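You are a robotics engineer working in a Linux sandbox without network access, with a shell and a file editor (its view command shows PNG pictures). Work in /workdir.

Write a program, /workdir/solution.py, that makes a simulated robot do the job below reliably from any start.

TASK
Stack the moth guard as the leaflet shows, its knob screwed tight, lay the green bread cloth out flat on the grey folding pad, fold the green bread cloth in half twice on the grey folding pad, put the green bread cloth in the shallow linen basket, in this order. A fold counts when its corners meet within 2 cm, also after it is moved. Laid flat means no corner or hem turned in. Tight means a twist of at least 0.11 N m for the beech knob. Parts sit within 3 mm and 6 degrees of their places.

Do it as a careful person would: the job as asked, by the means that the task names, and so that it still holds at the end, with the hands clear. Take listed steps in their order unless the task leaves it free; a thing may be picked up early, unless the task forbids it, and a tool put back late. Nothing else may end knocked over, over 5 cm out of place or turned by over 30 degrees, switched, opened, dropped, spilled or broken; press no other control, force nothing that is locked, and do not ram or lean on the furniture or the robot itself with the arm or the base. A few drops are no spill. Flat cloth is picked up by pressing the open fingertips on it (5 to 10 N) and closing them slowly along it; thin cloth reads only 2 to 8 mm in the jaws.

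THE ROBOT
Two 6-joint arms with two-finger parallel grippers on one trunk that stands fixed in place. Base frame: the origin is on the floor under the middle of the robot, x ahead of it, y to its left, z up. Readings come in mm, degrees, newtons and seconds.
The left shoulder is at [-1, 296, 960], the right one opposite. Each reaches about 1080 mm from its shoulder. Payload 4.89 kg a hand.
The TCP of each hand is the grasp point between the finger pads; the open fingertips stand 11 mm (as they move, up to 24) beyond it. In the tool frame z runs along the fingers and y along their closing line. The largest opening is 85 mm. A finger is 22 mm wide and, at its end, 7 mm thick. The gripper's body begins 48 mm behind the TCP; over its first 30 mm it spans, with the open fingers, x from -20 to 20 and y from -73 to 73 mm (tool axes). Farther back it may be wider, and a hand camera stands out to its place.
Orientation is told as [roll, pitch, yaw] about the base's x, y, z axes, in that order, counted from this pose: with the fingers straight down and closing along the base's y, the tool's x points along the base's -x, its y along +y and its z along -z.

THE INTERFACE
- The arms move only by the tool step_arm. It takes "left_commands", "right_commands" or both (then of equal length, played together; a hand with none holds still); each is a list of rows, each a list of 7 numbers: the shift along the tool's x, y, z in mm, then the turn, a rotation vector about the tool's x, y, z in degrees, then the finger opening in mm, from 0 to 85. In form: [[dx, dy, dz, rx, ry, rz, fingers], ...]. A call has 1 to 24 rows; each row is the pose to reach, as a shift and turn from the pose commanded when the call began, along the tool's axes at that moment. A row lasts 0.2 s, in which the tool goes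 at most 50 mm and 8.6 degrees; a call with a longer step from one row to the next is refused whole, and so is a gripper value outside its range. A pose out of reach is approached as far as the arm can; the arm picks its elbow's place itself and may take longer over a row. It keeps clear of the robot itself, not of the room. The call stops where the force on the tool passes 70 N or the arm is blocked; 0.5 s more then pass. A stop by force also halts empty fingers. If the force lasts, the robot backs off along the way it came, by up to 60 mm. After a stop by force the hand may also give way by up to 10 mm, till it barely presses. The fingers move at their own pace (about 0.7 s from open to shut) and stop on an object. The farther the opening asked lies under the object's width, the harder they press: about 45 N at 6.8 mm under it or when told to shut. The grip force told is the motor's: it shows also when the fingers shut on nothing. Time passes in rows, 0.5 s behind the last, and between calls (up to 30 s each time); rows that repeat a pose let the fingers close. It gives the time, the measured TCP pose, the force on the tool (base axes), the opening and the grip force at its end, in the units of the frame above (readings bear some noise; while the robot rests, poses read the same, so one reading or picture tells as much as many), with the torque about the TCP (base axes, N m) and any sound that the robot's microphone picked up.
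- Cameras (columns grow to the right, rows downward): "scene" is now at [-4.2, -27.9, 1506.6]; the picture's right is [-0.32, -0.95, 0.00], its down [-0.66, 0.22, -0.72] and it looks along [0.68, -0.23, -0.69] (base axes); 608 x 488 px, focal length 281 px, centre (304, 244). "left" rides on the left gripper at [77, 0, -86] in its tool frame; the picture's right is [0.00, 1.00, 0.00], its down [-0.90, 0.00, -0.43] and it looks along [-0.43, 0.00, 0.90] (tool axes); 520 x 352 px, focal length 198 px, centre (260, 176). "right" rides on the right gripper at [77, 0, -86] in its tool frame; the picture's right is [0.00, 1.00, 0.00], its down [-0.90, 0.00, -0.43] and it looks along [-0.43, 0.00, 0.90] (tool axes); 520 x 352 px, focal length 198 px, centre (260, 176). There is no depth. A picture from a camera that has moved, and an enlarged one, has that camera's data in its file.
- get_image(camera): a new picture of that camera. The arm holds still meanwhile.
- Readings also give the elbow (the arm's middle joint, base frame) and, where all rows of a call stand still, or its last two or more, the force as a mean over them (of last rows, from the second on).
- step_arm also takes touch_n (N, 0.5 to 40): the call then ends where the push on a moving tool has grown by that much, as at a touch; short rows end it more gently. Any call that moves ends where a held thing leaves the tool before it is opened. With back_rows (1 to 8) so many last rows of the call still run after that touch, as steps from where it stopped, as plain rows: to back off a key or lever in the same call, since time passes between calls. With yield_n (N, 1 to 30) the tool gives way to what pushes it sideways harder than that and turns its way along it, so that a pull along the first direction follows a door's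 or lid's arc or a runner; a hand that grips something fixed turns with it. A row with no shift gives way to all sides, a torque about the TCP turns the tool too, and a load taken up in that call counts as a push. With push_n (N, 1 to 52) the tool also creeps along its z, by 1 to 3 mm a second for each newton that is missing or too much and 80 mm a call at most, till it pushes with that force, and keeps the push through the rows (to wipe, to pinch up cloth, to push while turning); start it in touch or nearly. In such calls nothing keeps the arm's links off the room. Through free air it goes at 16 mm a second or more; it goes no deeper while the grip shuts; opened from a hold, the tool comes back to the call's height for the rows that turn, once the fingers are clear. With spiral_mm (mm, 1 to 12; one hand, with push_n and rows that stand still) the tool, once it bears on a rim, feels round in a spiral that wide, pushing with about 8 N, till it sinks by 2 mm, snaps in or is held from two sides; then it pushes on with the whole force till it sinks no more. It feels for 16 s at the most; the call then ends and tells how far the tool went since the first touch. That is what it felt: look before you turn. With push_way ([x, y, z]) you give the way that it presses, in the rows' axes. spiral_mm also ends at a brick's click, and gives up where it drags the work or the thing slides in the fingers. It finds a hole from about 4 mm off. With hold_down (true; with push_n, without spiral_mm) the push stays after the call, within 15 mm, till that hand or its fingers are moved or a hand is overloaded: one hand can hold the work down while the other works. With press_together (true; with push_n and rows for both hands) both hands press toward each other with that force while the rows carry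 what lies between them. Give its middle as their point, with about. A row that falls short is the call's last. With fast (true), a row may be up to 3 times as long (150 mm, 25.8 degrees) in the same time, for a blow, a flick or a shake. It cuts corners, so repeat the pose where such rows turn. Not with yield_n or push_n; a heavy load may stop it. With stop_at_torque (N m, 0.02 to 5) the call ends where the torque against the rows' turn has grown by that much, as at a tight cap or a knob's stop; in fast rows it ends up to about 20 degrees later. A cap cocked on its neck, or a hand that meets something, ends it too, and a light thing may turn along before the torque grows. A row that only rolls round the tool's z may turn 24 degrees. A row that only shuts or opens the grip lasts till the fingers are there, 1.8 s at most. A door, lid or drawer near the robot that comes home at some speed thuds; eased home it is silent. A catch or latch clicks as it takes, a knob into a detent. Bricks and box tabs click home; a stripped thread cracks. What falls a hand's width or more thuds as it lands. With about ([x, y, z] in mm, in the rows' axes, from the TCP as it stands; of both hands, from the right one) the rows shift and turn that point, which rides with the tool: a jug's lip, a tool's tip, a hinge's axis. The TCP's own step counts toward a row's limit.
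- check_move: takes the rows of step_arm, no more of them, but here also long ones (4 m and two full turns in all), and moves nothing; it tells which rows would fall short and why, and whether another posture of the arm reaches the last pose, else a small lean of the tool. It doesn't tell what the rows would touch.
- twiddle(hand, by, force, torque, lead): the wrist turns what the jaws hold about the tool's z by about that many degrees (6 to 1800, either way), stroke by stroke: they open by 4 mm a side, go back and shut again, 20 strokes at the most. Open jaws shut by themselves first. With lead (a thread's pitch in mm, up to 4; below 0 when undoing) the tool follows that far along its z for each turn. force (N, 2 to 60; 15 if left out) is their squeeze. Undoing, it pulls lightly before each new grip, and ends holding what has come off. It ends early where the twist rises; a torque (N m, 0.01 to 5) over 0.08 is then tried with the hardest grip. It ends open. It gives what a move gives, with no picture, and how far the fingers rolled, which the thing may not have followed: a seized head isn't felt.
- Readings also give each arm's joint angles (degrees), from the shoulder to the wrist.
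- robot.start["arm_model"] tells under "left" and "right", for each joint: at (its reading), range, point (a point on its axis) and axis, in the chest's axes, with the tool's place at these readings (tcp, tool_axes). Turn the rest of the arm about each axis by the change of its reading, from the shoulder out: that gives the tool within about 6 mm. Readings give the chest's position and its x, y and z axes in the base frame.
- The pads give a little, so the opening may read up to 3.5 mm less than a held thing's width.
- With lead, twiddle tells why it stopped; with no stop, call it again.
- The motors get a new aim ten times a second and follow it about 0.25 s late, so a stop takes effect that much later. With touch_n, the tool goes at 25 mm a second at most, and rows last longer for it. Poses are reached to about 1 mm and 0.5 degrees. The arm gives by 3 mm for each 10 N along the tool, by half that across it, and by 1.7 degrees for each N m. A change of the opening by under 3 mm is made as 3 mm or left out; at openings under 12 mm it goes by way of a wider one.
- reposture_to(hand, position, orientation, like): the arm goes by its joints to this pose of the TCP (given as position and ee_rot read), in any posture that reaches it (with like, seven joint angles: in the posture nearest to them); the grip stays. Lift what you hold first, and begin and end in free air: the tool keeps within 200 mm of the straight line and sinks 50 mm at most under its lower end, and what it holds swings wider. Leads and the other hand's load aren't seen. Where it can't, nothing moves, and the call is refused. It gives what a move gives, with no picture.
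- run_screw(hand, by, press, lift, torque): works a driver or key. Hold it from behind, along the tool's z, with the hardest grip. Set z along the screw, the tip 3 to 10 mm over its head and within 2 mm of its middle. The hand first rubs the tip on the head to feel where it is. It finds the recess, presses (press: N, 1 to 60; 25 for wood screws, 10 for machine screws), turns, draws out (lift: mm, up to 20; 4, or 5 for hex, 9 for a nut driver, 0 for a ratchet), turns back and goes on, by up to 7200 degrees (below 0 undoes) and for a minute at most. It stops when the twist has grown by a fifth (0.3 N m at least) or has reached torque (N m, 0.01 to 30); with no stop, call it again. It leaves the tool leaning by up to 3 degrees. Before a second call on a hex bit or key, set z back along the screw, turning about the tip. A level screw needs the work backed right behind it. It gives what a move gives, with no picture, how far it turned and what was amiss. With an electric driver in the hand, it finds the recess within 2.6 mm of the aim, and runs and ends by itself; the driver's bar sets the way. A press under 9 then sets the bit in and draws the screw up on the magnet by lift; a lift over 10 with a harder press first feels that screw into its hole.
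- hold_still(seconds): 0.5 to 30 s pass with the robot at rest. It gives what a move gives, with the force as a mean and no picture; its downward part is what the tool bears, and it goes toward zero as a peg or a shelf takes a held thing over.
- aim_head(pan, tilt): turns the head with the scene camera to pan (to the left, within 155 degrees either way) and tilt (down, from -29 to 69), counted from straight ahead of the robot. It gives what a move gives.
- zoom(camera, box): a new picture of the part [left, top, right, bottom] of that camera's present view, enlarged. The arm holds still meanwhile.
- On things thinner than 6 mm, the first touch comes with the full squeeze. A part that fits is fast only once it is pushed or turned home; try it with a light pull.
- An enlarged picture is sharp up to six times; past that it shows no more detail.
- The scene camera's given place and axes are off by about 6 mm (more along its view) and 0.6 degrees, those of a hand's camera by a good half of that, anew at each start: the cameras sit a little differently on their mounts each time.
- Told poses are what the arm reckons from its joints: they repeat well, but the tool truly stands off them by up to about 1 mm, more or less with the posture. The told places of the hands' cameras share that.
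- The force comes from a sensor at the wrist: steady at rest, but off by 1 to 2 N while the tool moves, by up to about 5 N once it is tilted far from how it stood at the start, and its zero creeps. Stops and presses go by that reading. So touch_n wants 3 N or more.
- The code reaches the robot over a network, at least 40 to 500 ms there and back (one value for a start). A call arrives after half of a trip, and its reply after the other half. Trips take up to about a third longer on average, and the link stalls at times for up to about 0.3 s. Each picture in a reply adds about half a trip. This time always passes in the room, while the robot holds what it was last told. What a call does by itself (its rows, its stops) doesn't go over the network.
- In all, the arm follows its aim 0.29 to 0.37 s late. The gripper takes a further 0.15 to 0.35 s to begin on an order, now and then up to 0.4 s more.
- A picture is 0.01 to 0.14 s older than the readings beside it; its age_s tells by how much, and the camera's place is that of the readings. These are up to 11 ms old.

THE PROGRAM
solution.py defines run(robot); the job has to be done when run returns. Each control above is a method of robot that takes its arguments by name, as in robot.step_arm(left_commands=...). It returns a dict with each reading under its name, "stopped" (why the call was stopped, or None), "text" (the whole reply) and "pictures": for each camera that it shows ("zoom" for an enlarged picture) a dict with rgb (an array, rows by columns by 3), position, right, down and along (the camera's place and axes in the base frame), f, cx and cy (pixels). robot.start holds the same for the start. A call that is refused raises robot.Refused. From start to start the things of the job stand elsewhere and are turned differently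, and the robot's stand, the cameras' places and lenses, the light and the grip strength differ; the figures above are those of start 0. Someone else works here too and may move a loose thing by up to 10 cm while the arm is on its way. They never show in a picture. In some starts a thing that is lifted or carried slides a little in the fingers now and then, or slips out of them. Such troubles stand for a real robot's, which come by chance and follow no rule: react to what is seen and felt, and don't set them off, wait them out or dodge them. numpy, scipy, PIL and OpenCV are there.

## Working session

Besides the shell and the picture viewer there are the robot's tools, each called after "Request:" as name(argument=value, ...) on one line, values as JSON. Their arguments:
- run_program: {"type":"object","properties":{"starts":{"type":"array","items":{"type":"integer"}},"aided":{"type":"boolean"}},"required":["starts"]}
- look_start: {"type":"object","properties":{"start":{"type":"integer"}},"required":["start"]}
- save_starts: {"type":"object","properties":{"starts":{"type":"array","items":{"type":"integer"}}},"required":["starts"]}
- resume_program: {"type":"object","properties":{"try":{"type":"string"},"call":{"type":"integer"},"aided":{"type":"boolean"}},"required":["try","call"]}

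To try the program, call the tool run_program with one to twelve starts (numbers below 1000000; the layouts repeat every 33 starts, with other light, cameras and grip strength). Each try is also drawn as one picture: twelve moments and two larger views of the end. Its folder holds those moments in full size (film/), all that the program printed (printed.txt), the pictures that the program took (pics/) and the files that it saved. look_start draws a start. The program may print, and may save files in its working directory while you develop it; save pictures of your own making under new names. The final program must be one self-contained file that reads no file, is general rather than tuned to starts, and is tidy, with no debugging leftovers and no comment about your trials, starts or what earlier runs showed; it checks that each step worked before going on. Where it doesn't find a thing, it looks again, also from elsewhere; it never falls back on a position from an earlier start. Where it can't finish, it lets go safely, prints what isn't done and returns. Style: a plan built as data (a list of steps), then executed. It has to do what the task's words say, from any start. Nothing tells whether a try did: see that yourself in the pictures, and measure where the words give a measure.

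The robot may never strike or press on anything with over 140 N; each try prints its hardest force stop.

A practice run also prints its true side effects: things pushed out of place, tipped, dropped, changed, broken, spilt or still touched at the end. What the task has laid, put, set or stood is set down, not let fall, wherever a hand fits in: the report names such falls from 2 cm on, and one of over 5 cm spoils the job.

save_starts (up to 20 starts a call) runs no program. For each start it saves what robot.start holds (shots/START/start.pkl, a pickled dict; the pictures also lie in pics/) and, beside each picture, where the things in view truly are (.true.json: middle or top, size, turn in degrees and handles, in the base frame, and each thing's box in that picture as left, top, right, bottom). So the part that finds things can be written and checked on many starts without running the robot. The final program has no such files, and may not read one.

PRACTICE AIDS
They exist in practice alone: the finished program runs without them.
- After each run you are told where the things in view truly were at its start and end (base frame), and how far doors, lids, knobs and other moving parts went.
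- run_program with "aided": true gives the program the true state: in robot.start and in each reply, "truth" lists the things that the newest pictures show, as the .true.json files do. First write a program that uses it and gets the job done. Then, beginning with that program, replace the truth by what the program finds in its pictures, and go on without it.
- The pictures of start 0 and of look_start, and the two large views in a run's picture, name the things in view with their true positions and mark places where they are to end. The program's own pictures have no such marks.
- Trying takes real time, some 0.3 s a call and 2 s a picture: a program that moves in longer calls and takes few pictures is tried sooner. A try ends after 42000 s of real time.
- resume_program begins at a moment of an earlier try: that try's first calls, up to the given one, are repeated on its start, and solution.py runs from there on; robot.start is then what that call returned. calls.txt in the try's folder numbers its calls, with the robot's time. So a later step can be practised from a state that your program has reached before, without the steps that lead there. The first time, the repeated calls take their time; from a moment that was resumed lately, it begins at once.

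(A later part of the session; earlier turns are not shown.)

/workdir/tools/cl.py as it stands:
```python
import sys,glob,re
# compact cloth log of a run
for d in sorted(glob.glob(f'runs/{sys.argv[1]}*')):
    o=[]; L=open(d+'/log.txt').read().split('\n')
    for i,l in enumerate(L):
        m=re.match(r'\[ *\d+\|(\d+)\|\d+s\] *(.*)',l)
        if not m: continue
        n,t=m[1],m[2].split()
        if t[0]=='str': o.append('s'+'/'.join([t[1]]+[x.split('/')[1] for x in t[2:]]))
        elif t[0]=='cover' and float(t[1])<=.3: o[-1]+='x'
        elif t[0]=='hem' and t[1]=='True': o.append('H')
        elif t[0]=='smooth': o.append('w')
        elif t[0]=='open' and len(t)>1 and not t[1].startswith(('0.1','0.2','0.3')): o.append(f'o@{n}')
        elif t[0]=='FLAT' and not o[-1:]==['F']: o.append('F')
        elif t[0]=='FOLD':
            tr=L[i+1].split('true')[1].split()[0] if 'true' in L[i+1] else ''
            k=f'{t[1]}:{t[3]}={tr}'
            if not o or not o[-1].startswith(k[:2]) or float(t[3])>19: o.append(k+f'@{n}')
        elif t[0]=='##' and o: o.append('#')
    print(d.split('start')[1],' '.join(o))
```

Request:
run_program(starts=[781,782,785,786,787,788,791,768,769,774,760,761], aided=true)

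```text
start 781: the program ran to its end; ended at 918 s after 418 calls; force stops 0; side effects: none; picture: runs/048_start781/film.png
truly, at the start (base frame, mm): moth guard foot middle [809.0, -21.0, 834.0], turned 56.0 degrees; cedar ring middle [618.0, 147.0, 762.0], turned 82.0 degrees; lavender capsule middle [814.0, 127.0, 769.0], turned -89.0 degrees; cedar ring middle [709.0, 38.0, 765.0], turned 99.0 degrees; lavender capsule middle [888.0, 128.0, 769.0], turned -89.0 degrees; cedar ring middle [738.0, 126.0, 765.0], turned -89.0 degrees; lavender capsule middle [903.0, 40.0, 769.0], turned -124.0 degrees; cedar ring middle [677.0, -75.0, 763.0], turned -89.0 degrees; beech knob middle [885.0, -22.0, 770.0], turned -89.0 degrees; green bread cloth middle [811.0, -283.0, 776.0], its own corners [[904.0, -292.0, 761.0], [837.0, -361.0, 750.0], [710.0, -303.0, 750.0], [818.0, -226.0, 809.0]], 19% lying open; basket top [762.0, -681.0, 754.0], turned -89.0 degrees; moth guard board middle [775.0, 47.0, 753.0], turned -89.0 degrees; shallow linen basket middle [762.0, -681.0, 772.0], turned -89.0 degrees
truly, at the end (base frame, mm): moth guard foot middle [812.0, -23.0, 834.0], turned 55.0 degrees; cedar ring middle [812.0, -24.0, 818.0], turned 43.0 degrees; lavender capsule middle [813.0, -24.0, 800.0], turned -106.0 degrees; cedar ring middle [813.0, -23.0, 781.0], turned 88.0 degrees; lavender capsule middle [812.0, -24.0, 837.0], turned -110.0 degrees; cedar ring middle [813.0, -23.0, 892.0], turned -110.0 degrees; lavender capsule middle [812.0, -23.0, 874.0], turned -130.0 degrees; cedar ring middle [812.0, -23.0, 855.0], turned -79.0 degrees; beech knob middle [812.0, -23.0, 912.0], turned 146.0 degrees; green bread cloth middle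 [766.0, -695.0, 760.0], its own corners [[680.0, -612.0, 756.0], [696.0, -598.0, 755.0], [683.0, -609.0, 757.0], [688.0, -606.0, 758.0]], 26% lying open; grey folding pad top [824.0, -298.0, 749.0], turned -89.0 degrees; basket top [762.0, -681.0, 754.0], turned -89.0 degrees

start 782: the program ran to its end; ended at 2173 s after 810 calls; force stops 0; side effects: lc cloth is still touched; picture: runs/048_start782/film.png
truly, at the start (base frame, mm): moth guard foot middle [787.0, -51.0, 835.0], turned -91.0 degrees; cedar ring middle [649.0, 129.0, 764.0], turned -147.0 degrees; lavender capsule middle [833.0, 95.0, 768.0], turned -91.0 degrees; cedar ring middle [669.0, 18.0, 764.0], turned -91.0 degrees; lavender capsule middle [911.0, 93.0, 768.0], turned -91.0 degrees; cedar ring middle [760.0, 26.0, 764.0], turned -107.0 degrees; lavender capsule middle [927.0, 16.0, 768.0], turned -107.0 degrees; cedar ring middle [663.0, -62.0, 764.0], turned 144.0 degrees; beech knob middle [871.0, -74.0, 769.0], turned 7.0 degrees; green bread cloth middle [788.0, -318.0, 772.0], its own corners [[888.0, -304.0, 753.0], [820.0, -395.0, 748.0], [710.0, -376.0, 756.0], [817.0, -232.0, 762.0]], 22% lying open; basket top [746.0, -716.0, 752.0], turned -85.0 degrees; shallow linen basket middle [746.0, -716.0, 769.0], turned -85.0 degrees; moth guard board middle [789.0, 15.0, 752.0], turned -91.0 degrees
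truly, at the end (base frame, mm): moth guard foot middle [787.0, -51.0, 835.0], turned -91.0 degrees; cedar ring middle [649.0, 129.0, 764.0], turned -147.0 degrees; lavender capsule middle [788.0, -51.0, 800.0], turned -107.0 degrees; cedar ring middle [669.0, 18.0, 764.0], turned -91.0 degrees; lavender capsule middle [911.0, 93.0, 768.0], turned -91.0 degrees; cedar ring middle [787.0, -51.0, 781.0], turned -101.0 degrees; lavender capsule middle [927.0, 16.0, 768.0], turned -107.0 degrees; cedar ring middle [663.0, -62.0, 764.0], turned 144.0 degrees; beech knob middle [961.0, -240.0, 761.0], turned 152.0 degrees; green bread cloth middle [757.0, -307.0, 848.0], its own corners [[680.0, -426.0, 748.0], [907.0, -232.0, 748.0], [685.0, -337.0, 756.0], [690.0, -333.0, 1042.0]], 36% lying open; grey folding pad top [825.0, -331.0, 747.0], turned -91.0 degrees; basket top [746.0, -716.0, 752.0], turned -85.0 degrees

start 785: the program ran to its end; ended at 2094 s after 900 calls; force stops 0; side effects: none; picture: runs/048_start785/film.png
truly, at the start (base frame, mm): moth guard foot middle [757.0, -59.0, 832.0], turned -93.0 degrees; cedar ring middle [628.0, 124.0, 764.0], turned -34.0 degrees; lavender capsule middle [804.0, 93.0, 768.0], turned -93.0 degrees; cedar ring middle [621.0, 15.0, 764.0], turned 71.0 degrees; lavender capsule middle [880.0, 90.0, 768.0], turned -93.0 degrees; cedar ring middle [737.0, 35.0, 764.0], turned -83.0 degrees; lavender capsule middle [827.0, 22.0, 768.0], turned -48.0 degrees; cedar ring middle [603.0, -73.0, 763.0], turned 25.0 degrees; beech knob middle [868.0, -69.0, 770.0], turned -93.0 degrees; green bread cloth middle [707.0, -333.0, 770.0], its own corners [[829.0, -297.0, 751.0], [751.0, -393.0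, 749.0], [616.0, -321.0, 749.0], [690.0, -194.0, 749.0]], 27% lying open; basket top [726.0, -747.0, 753.0], turned -99.0 degrees; shallow linen basket middle [726.0, -747.0, 771.0], turned -99.0 degrees
truly, at the end (base frame, mm): moth guard foot middle [757.0, -58.0, 832.0], turned -92.0 degrees; cedar ring middle [757.0, -59.0, 888.0], turned -52.0 degrees; lavender capsule middle [758.0, -58.0, 798.0], turned -97.0 degrees; cedar ring middle [757.0, -59.0, 852.0], turned 91.0 degrees; lavender capsule middle [757.0, -58.0, 870.0], turned -109.0 degrees; cedar ring middle [757.0, -58.0, 780.0], turned -107.0 degrees; lavender capsule middle [758.0, -58.0, 834.0], turned -49.0 degrees; cedar ring middle [758.0, -58.0, 816.0], turned 35.0 degrees; beech knob middle [757.0, -58.0, 908.0], turned -30.0 degrees; green bread cloth middle [645.0, -348.0, 734.0], its own corners [[549.0, -168.0, 640.0], [549.0, -505.0, 646.0], [797.0, -536.0, 759.0], [812.0, -180.0, 749.0]], 74% lying open; grey folding pad top [789.0, -341.0, 748.0], turned -93.0 degrees; moth guard leaflet middle [1045.0, -404.0, 881.0], turned -93.0 degrees; shallow linen basket middle [726.0, -747.0, 771.0], turned -99.0 degrees; moth guard board middle [760.0, 11.0, 753.0], turned -93.0 degrees

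start 786: the program ran to its end; ended at 1066 s after 466 calls; force stops 0; side effects: none; picture: runs/048_start786/film.png
truly, at the start (base frame, mm): moth guard foot middle [790.0, 21.0, 820.0], turned -86.0 degrees; cedar ring middle [631.0, 175.0, 750.0], turned -127.0 degrees; lavender capsule middle [820.0, 174.0, 754.0], turned -86.0 degrees; cedar ring middle [691.0, 71.0, 750.0], turned -113.0 degrees; lavender capsule middle [896.0, 179.0, 754.0], turned -86.0 degrees; cedar ring middle [788.0, 106.0, 750.0], turned -155.0 degrees; lavender capsule middle [899.0, 66.0, 754.0], turned 37.0 degrees; cedar ring middle [638.0, -43.0, 748.0], turned -70.0 degrees; beech knob middle [925.0, -2.0, 756.0], turned -64.0 degrees; green bread cloth middle [851.0, -245.0, 759.0], its own corners [[944.0, -223.0, 736.0], [878.0, -313.0, 736.0], [752.0, -289.0, 736.0], [835.0, -169.0, 784.0]], 23% lying open; grey folding pad top [853.0, -252.0, 735.0], turned -86.0 degrees; basket top [809.0, -629.0, 739.0], turned -90.0 degrees; shallow linen basket middle [809.0, -629.0, 756.0], turned -90.0 degrees; moth guard board middle [785.0, 89.0, 739.0], turned -86.0 degrees
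truly, at the end (base frame, mm): moth guard foot middle [791.0, 21.0, 820.0], turned -88.0 degrees; cedar ring middle [791.0, 21.0, 804.0], turned -127.0 degrees; lavender capsule middle [792.0, 22.0, 822.0], turned -129.0 degrees; cedar ring middle [791.0, 22.0, 878.0], turned -131.0 degrees; lavender capsule middle [791.0, 22.0, 785.0], turned -87.0 degrees; cedar ring middle [792.0, 21.0, 767.0], turned -162.0 degrees; lavender capsule middle [792.0, 22.0, 859.0], turned 21.0 degrees; cedar ring middle [792.0, 22.0, 841.0], turned -50.0 degrees; beech knob middle [791.0, 21.0, 898.0], turned 22.0 degrees; green bread cloth middle [808.0, -635.0, 743.0], its own corners [[730.0, -556.0, 747.0], [719.0, -546.0, 742.0], [723.0, -546.0, 744.0], [733.0, -550.0, 747.0]], 27% lying open; grey folding pad top [853.0, -252.0, 735.0], turned -86.0 degrees; basket top [809.0, -629.0, 739.0], turned -90.0 degrees

start 787: the program ran to its end; ended at 1218 s after 516 calls; force stops 0; side effects: none; picture: runs/048_start787/film.png
truly, at the start (base frame, mm): moth guard foot middle [812.0, 92.0, 835.0], turned -5.0 degrees; cedar ring middle [659.0, 278.0, 764.0], turned -59.0 degrees; lavender capsule middle [878.0, 241.0, 770.0], turned 170.0 degrees; cedar ring middle [707.0, 161.0, 766.0], turned -3.0 degrees; lavender capsule middle [823.0, 173.0, 770.0], turned 21.0 degrees; cedar ring middle [750.0, 244.0, 766.0], turned -87.0 degrees; lavender capsule middle [903.0, 175.0, 770.0], turned -87.0 degrees; cedar ring middle [671.0, 55.0, 766.0], turned 104.0 degrees; beech knob middle [905.0, 107.0, 771.0], turned -65.0 degrees; green bread cloth middle [893.0, -160.0, 774.0], its own corners [[987.0, -129.0, 770.0], [934.0, -228.0, 751.0],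 [779.0, -188.0, 751.0], [915.0, -21.0, 751.0]], 23% lying open; grey folding pad top [856.0, -178.0, 750.0], turned -87.0 degrees; basket top [809.0, -562.0, 755.0], turned -83.0 degrees
truly, at the end (base frame, mm): moth guard foot middle [811.0, 94.0, 835.0], turned -4.0 degrees; cedar ring middle [810.0, 94.0, 819.0], turned -101.0 degrees; lavender capsule middle [810.0, 94.0, 838.0], turned 166.0 degrees; cedar ring middle [811.0, 95.0, 782.0], turned 3.0 degrees; lavender capsule middle [810.0, 95.0, 801.0], turned 23.0 degrees; cedar ring middle [811.0, 95.0, 893.0], turned -80.0 degrees; lavender capsule middle [811.0, 94.0, 875.0], turned -95.0 degrees; cedar ring middle [810.0, 94.0, 856.0], turned 126.0 degrees; beech knob middle [811.0, 94.0, 914.0], turned -94.0 degrees; green bread cloth middle [808.0, -564.0, 759.0], its own corners [[718.0, -487.0, 761.0], [722.0, -490.0, 764.0], [716.0, -497.0, 763.0], [715.0, -485.0, 760.0]], 26% lying open; grey folding pad top [856.0, -178.0, 750.0], turned -87.0 degrees; basket top [809.0, -562.0, 755.0], turned -83.0 degrees

start 788: the program ran to its end; ended at 1579 s after 704 calls; force stops 0; side effects: none; picture: runs/048_start788/film.png
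truly, at the start (base frame, mm): moth guard foot middle [792.0, 44.0, 825.0], turned -84.0 degrees; cedar ring middle [659.0, 182.0, 760.0], turned -84.0 degrees; lavender capsule middle [820.0, 165.0, 764.0], turned 117.0 degrees; cedar ring middle [668.0, 100.0, 760.0], turned -84.0 degrees; lavender capsule middle [894.0, 206.0, 764.0], turned -84.0 degrees; cedar ring middle [740.0, 117.0, 760.0], turned -165.0 degrees; lavender capsule middle [897.0, 152.0, 764.0], turned -175.0 degrees; cedar ring middle [675.0, -11.0, 760.0], turned 148.0 degrees; beech knob middle [884.0, 17.0, 765.0], turned 89.0 degrees; green bread cloth middle [772.0, -219.0, 766.0], its own corners [[886.0, -175.0, 746.0], [828.0, -288.0, 746.0], [671.0, -237.0, 746.0], [761.0, -64.0, 748.0]], 26% lying open; grey folding pad top [865.0, -227.0, 745.0], turned -84.0 degrees; basket top [868.0, -567.0, 750.0], turned -84.0 degrees; moth guard board middle [785.0, 112.0, 749.0], turned -84.0 degrees
truly, at the end (base frame, mm): moth guard foot middle [792.0, 45.0, 825.0], turned -84.0 degrees; cedar ring middle [792.0, 45.0, 810.0], turned -99.0 degrees; lavender capsule middle [791.0, 45.0, 793.0], turned 103.0 degrees; cedar ring middle [792.0, 46.0, 845.0], turned -91.0 degrees; lavender capsule middle [792.0, 46.0, 828.0], turned -91.0 degrees; cedar ring middle [792.0, 45.0, 776.0], turned -169.0 degrees; lavender capsule middle [792.0, 45.0, 862.0], turned 161.0 degrees; cedar ring middle [793.0, 46.0, 879.0], turned 169.0 degrees; beech knob middle [792.0, 45.0, 898.0], turned 22.0 degrees; green bread cloth middle [881.0, -581.0, 756.0], its own corners [[798.0, -500.0, 761.0], [793.0, -498.0, 753.0], [788.0, -498.0, 751.0], [791.0, -510.0, 755.0]], 26% lying open; grey folding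 pad top [865.0, -227.0, 745.0], turned -84.0 degrees; basket top [868.0, -567.0, 750.0], turned -84.0 degrees

start 791: the program ran to its end; ended at 1135 s after 519 calls; force stops 0; side effects: none; picture: runs/048_start791/film.png
truly, at the start (base frame, mm): moth guard foot middle [759.0, -25.0, 820.0], turned -87.0 degrees; cedar ring middle [629.0, 160.0, 744.0], turned 153.0 degrees; lavender capsule middle [792.0, 120.0, 751.0], turned -87.0 degrees; cedar ring middle [669.0, 56.0, 747.0], turned 91.0 degrees; lavender capsule middle [871.0, 90.0, 751.0], turned 26.0 degrees; cedar ring middle [716.0, 117.0, 747.0], turned -87.0 degrees; lavender capsule middle [779.0, 59.0, 751.0], turned 100.0 degrees; cedar ring middle [603.0, -41.0, 744.0], turned 7.0 degrees; beech knob middle [679.0, -22.0, 753.0], turned -140.0 degrees; green bread cloth middle [818.0, -296.0, 758.0], its own corners [[914.0, -255.0, 743.0], [843.0, -370.0, 732.0], [741.0, -376.0, 732.0], [844.0, -245.0, 784.0]], 20% lying open; basket top [794.0, -690.0, 736.0], turned -93.0 degrees; moth guard board middle [756.0, 40.0, 735.0], turned -87.0 degrees; shallow linen basket middle [794.0, -690.0, 753.0], turned -93.0 degrees
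truly, at the end (base frame, mm): moth guard foot middle [759.0, -26.0, 820.0], turned -89.0 degrees; cedar ring middle [759.0, -27.0, 842.0], turned 163.0 degrees; lavender capsule middle [759.0, -26.0, 823.0], turned -109.0 degrees; cedar ring middle [760.0, -26.0, 764.0], turned 80.0 degrees; lavender capsule middle [759.0, -27.0, 861.0], turned -15.0 degrees; cedar ring middle [759.0, -26.0, 881.0], turned -100.0 degrees; lavender capsule middle [760.0, -26.0, 784.0], turned 94.0 degrees; cedar ring middle [760.0, -27.0, 803.0], turned 40.0 degrees; beech knob middle [759.0, -26.0, 902.0], turned -156.0 degrees; green bread cloth middle [797.0, -697.0, 740.0], its own corners [[718.0, -605.0, 743.0], [722.0, -610.0, 744.0], [715.0, -609.0, 741.0], [721.0, -602.0, 741.0]], 27% lying open; grey folding pad top [817.0, -303.0, 731.0], turned -87.0 degrees; basket top [794.0, -690.0, 736.0], turned -93.0 degrees

start 768: the program ran to its end; ended at 1548 s after 638 calls; force stops 0; side effects: none; picture: runs/048_start768/film.png
truly, at the start (base frame, mm): moth guard foot middle [792.0, -109.0, 822.0], turned -89.0 degrees; cedar ring middle [641.0, 54.0, 756.0], turned 32.0 degrees; lavender capsule middle [828.0, -31.0, 761.0], turned 127.0 degrees; cedar ring middle [640.0, -63.0, 755.0], turned -90.0 degrees; lavender capsule middle [866.0, 33.0, 761.0], turned 94.0 degrees; cedar ring middle [754.0, 36.0, 757.0], turned -89.0 degrees; lavender capsule middle [904.0, -37.0, 761.0], turned -89.0 degrees; cedar ring middle [663.0, -151.0, 757.0], turned -8.0 degrees; beech knob middle [859.0, -135.0, 762.0], turned 144.0 degrees; green bread cloth middle [795.0, -384.0, 765.0], its own corners [[900.0, -347.0, 742.0], [817.0, -451.0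, 742.0], [707.0, -426.0, 751.0], [827.0, -350.0, 767.0]], 22% lying open; basket top [800.0, -755.0, 747.0], turned -98.0 degrees; moth guard board middle [791.0, -43.0, 746.0], turned -89.0 degrees
truly, at the end (base frame, mm): moth guard foot middle [776.0, -97.0, 822.0], turned -89.0 degrees; cedar ring middle [776.0, -96.0, 842.0], turned 19.0 degrees; lavender capsule middle [775.0, -97.0, 790.0], turned 126.0 degrees; cedar ring middle [775.0, -96.0, 807.0], turned -15.0 degrees; lavender capsule middle [776.0, -97.0, 825.0], turned 90.0 degrees; cedar ring middle [776.0, -97.0, 877.0], turned -96.0 degrees; lavender capsule middle [776.0, -97.0, 860.0], turned -68.0 degrees; cedar ring middle [776.0, -96.0, 772.0], turned -24.0 degrees; beech knob middle [776.0, -97.0, 896.0], turned 20.0 degrees; green bread cloth middle [807.0, -763.0, 751.0], its own corners [[736.0, -664.0, 756.0], [739.0, -672.0, 756.0], [738.0, -671.0, 759.0], [735.0, -668.0, 753.0]], 26% lying open; grey folding pad top [802.0, -391.0, 741.0], turned -94.0 degrees; basket top [800.0, -755.0, 747.0], turned -98.0 degrees

start 769: the program ran to its end; ended at 1249 s after 576 calls; force stops 0; side effects: none; picture: runs/048_start769/film.png
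truly, at the start (base frame, mm): moth guard foot middle [835.0, -35.0, 823.0], turned -12.0 degrees; cedar ring middle [606.0, 150.0, 748.0], turned 148.0 degrees; lavender capsule middle [818.0, 74.0, 755.0], turned -89.0 degrees; cedar ring middle [619.0, 32.0, 750.0], turned -16.0 degrees; lavender capsule middle [887.0, 125.0, 755.0], turned -86.0 degrees; cedar ring middle [733.0, 89.0, 751.0], turned 115.0 degrees; lavender capsule middle [892.0, 45.0, 755.0], turned -86.0 degrees; cedar ring middle [708.0, -24.0, 751.0], turned 178.0 degrees; beech knob middle [923.0, -32.0, 757.0], turned 112.0 degrees; green bread cloth middle [761.0, -305.0, 757.0], its own corners [[876.0, -267.0, 763.0], [817.0, -376.0, 736.0], [681.0, -373.0, 736.0], [774.0, -156.0, 737.0]], 28% lying open; grey folding pad top [844.0, -309.0, 735.0], turned -86.0 degrees; basket top [832.0, -686.0, 740.0], turned -94.0 degrees; moth guard board middle [775.0, 32.0, 739.0], turned -86.0 degrees
truly, at the end (base frame, mm): moth guard foot middle [821.0, -27.0, 823.0], turned -12.0 degrees; cedar ring middle [820.0, -27.0, 807.0], turned 105.0 degrees; lavender capsule middle [820.0, -27.0, 787.0], turned -111.0 degrees; cedar ring middle [821.0, -27.0, 845.0], turned -21.0 degrees; lavender capsule middle [821.0, -27.0, 826.0], turned -117.0 degrees; cedar ring middle [821.0, -27.0, 768.0], turned 109.0 degrees; lavender capsule middle [820.0, -27.0, 864.0], turned -100.0 degrees; cedar ring middle [820.0, -27.0, 884.0], turned 176.0 degrees; beech knob middle [821.0, -27.0, 905.0], turned 39.0 degrees; green bread cloth middle [838.0, -697.0, 744.0], its own corners [[762.0, -610.0, 754.0], [769.0, -608.0, 752.0], [764.0, -602.0, 743.0], [762.0, -600.0, 741.0]], 27% lying open;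 grey folding pad top [844.0, -309.0, 735.0], turned -86.0 degrees; basket top [832.0, -686.0, 740.0], turned -94.0 degrees

start 774: the program ran to its end; ended at 1536 s after 686 calls; force stops 0; side effects: none; picture: runs/048_start774/film.png
truly, at the start (base frame, mm): moth guard foot middle [753.0, -7.0, 827.0], turned 118.0 degrees; cedar ring middle [650.0, 166.0, 759.0], turned 25.0 degrees; lavender capsule middle [852.0, 130.0, 766.0], turned -116.0 degrees; cedar ring middle [665.0, 33.0, 762.0], turned -95.0 degrees; lavender capsule middle [915.0, 133.0, 766.0], turned -88.0 degrees; cedar ring middle [778.0, 93.0, 762.0], turned -92.0 degrees; lavender capsule middle [885.0, 41.0, 766.0], turned 56.0 degrees; cedar ring middle [656.0, -52.0, 760.0], turned 8.0 degrees; beech knob middle [915.0, -26.0, 767.0], turned -88.0 degrees; green bread cloth middle [851.0, -298.0, 773.0], its own corners [[942.0, -257.0, 758.0], [866.0, -357.0, 747.0], [742.0, -346.0, 759.0], [899.0, -249.0, 773.0]], 21% lying open; basket top [789.0, -651.0, 751.0], turned -88.0 degrees; moth guard board middle [805.0, 45.0, 751.0], turned -88.0 degrees
truly, at the end (base frame, mm): moth guard foot middle [754.0, -7.0, 827.0], turned 118.0 degrees; cedar ring middle [754.0, -7.0, 812.0], turned 50.0 degrees; lavender capsule middle [754.0, -7.0, 795.0], turned -145.0 degrees; cedar ring middle [754.0, -8.0, 881.0], turned -88.0 degrees; lavender capsule middle [754.0, -8.0, 864.0], turned -93.0 degrees; cedar ring middle [754.0, -7.0, 777.0], turned -90.0 degrees; lavender capsule middle [754.0, -7.0, 829.0], turned 61.0 degrees; cedar ring middle [754.0, -8.0, 846.0], turned 29.0 degrees; beech knob middle [754.0, -7.0, 900.0], turned -77.0 degrees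; green bread cloth middle [796.0, -659.0, 756.0], its own corners [[709.0, -577.0, 755.0], [710.0, -576.0, 756.0], [706.0, -581.0, 753.0], [720.0, -569.0, 753.0]], 25% lying open; grey folding pad top [861.0, -299.0, 746.0], turned -88.0 degrees; basket top [789.0, -651.0, 751.0], turned -88.0 degrees

start 760: the program ran to its end; ended at 1024 s after 418 calls; force stops 0; side effects: none; picture: runs/048_start760/film.png
truly, at the start (base frame, mm): moth guard foot middle [755.0, -52.0, 826.0], turned -96.0 degrees; cedar ring middle [656.0, 106.0, 759.0], turned -96.0 degrees; lavender capsule middle [810.0, 90.0, 763.0], turned -96.0 degrees; cedar ring middle [648.0, 25.0, 759.0], turned -96.0 degrees; lavender capsule middle [830.0, 20.0, 763.0], turned -113.0 degrees; cedar ring middle [731.0, 70.0, 759.0], turned -100.0 degrees; lavender capsule middle [899.0, -4.0, 763.0], turned -137.0 degrees; cedar ring middle [602.0, -71.0, 758.0], turned -119.0 degrees; beech knob middle [830.0, -76.0, 765.0], turned -18.0 degrees; green bread cloth middle [743.0, -308.0, 766.0], its own corners [[853.0, -276.0, 748.0], [780.0, -382.0, 745.0], [641.0, -352.0, 754.0], [775.0, -201.0, 751.0]], 26% lying open; basket top [799.0, -687.0, 749.0], turned -90.0 degrees
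truly, at the end (base frame, mm): moth guard foot middle [756.0, -53.0, 826.0], turned -96.0 degrees; cedar ring middle [756.0, -54.0, 882.0], turned -81.0 degrees; lavender capsule middle [757.0, -53.0, 793.0], turned -101.0 degrees; cedar ring middle [756.0, -53.0, 846.0], turned -96.0 degrees; lavender capsule middle [757.0, -53.0, 828.0], turned -120.0 degrees; cedar ring middle [757.0, -53.0, 775.0], turned -96.0 degrees; lavender capsule middle [756.0, -53.0, 864.0], turned -139.0 degrees; cedar ring middle [757.0, -53.0, 811.0], turned -126.0 degrees; beech knob middle [756.0, -53.0, 901.0], turned 44.0 degrees; green bread cloth middle [797.0, -694.0, 753.0], its own corners [[720.0, -608.0, 753.0], [715.0, -612.0, 755.0], [714.0, -609.0, 750.0], [722.0, -601.0, 751.0]], 26% lying open; grey folding pad top [789.0, -334.0, 744.0], turned -92.0 degrees; basket top [799.0, -687.0, 749.0], turned -90.0 degrees

start 761: the program ran to its end; ended at 993 s after 432 calls; force stops 0; side effects: none; picture: runs/048_start761/film.png
truly, at the start (base frame, mm): moth guard foot middle [757.0, -122.0, 828.0], turned -97.0 degrees; cedar ring middle [661.0, 95.0, 756.0], turned -42.0 degrees; lavender capsule middle [757.0, -31.0, 763.0], turned 110.0 degrees; cedar ring middle [687.0, -37.0, 759.0], turned 77.0 degrees; lavender capsule middle [888.0, 20.0, 763.0], turned -97.0 degrees; cedar ring middle [740.0, 38.0, 759.0], turned -97.0 degrees; lavender capsule middle [879.0, -60.0, 763.0], turned -97.0 degrees; cedar ring middle [640.0, -157.0, 759.0], turned 170.0 degrees; beech knob middle [865.0, -139.0, 765.0], turned -97.0 degrees; green bread cloth middle [723.0, -377.0, 768.0], its own corners [[824.0, -370.0, 745.0], [741.0, -442.0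, 744.0], [617.0, -385.0, 744.0], [751.0, -319.0, 774.0]], 22% lying open; grey folding pad top [770.0, -399.0, 743.0], turned -97.0 degrees; basket top [654.0, -794.0, 748.0], turned -97.0 degrees; moth guard board middle [766.0, -52.0, 748.0], turned -97.0 degrees
truly, at the end (base frame, mm): moth guard foot middle [758.0, -121.0, 828.0], turned -98.0 degrees; cedar ring middle [758.0, -121.0, 885.0], turned -173.0 degrees; lavender capsule middle [758.0, -121.0, 794.0], turned 100.0 degrees; cedar ring middle [758.0, -122.0, 775.0], turned 86.0 degrees; lavender capsule middle [758.0, -121.0, 867.0], turned -130.0 degrees; cedar ring middle [757.0, -121.0, 849.0], turned -113.0 degrees; lavender capsule middle [758.0, -121.0, 830.0], turned -109.0 degrees; cedar ring middle [758.0, -121.0, 812.0], turned -140.0 degrees; beech knob middle [758.0, -121.0, 905.0], turned -112.0 degrees; green bread cloth middle [655.0, -807.0, 753.0], its own corners [[590.0, -703.0, 762.0], [591.0, -702.0, 749.0], [600.0, -706.0, 749.0], [593.0, -712.0, 749.0]], 26% lying open; grey folding pad top [770.0, -399.0, 743.0], turned -97.0 degrees; basket top [654.0, -794.0, 748.0], turned -97.0 degrees
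```

```bash
cd /workdir && wc -l src/*.py && ls runs | tail -15 && python3 tools/cl.py 048
```

```text
   338 src/a_base.py
   158 src/b_room.py
   227 src/c_see.py
   189 src/d_outline.py
    61 src/dev.py
   426 src/e_guard.py
   453 src/f_cloth.py
   127 src/g_fold.py
    53 src/h_plan.py
  2032 total
045_start727
046_start727
047_start744
048_start760
048_start761
048_start768
048_start769
048_start774
048_start781
048_start782
048_start785
048_start786
048_start787
048_start788
048_start791
760 s519/10/22 s327/9/19 F 2:9=[5,7]@358 4:9=11@395
761 s519/18/14 s316/17/15 o@334 w F 2:15=[5,11]@372 2:29=[4,15]@384 4:14=14@409
768 s519/16/18 s307/16/17 o@345 s485/39/14 s286/40/14 o@400 s490/12/15 s317/13/14 s519/7/25 s327/6/24 F w F 2:9=[8,10]@578 4:8=9@615
769 s519/27/15 s296/29/13 o@324 s508/16/22 s313/15/3 o@371 s505/15/27 s315/16/13 o@418 w o@425 w o@432 H s347/17/15 F w F w F 2:7=[4,5]@516 4:7=13@553
774 s519/13/15 s327/14/15 o@341 w F 2:14=[9,17]@378 # 2:226=[13,24]@407 # # # s482/24/41 s314/23/19 o@564 H s343/20/14 F 2:9=[2,8]@626 4:11=20@663
781 s517/16/17 s312/15/18 F 2:9=[5,6]@358 4:9=23@395
782 s519/14/16 s313/14/22x s519/17/13 s289/17/24x s519/18/23 s313/16/19 o@339 H s347/20/19 o@371 s518/15/17 s310/14/16x s519/12/12 s304/14/26 o@455 H s341/17/16 o@487 # o@492 H s343/16/16 o@524 s499/29/13 s310/28/13 s468/23/15 s292/22/23x # # s512/17/26 s305/16/31 o@773 H s341/19/16 o@805
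785 s519/13/10 s311/14/18 s519/14/11 s287/14/11 o@407 s505/16/49 s470/15/17x s510/27/21 s405/26/61x s519/25/10 s303/25/23 s519/7/10 s345/7/21 # s519/15/12 s319/15/9x s516/18/16 s313/18/10x s507/16/16 s318/17/20 s519/20/15 s307/20/18
786 s519/20/23 s316/20/16 o@344 H s341/20/19 F 2:11=[6,11]@406 4:9=11@443
787 s519/18/18 s308/17/20 F 2:10=[10,14]@456 4:8=12@493
788 s499/15/19 s335/17/16 F 2:7=[2,2]@310 4:19=24@347 # # # # # s519/5/14 s337/5/16 F 2:13=[7,16]@644 4:5=15@681
791 s519/10/22 s309/11/19 F w F 2:18=[19,28]@368 # o@377 # o@382 s519/22/14 s317/23/19 F 2:10=[3,13]@459 4:16=11@496
```

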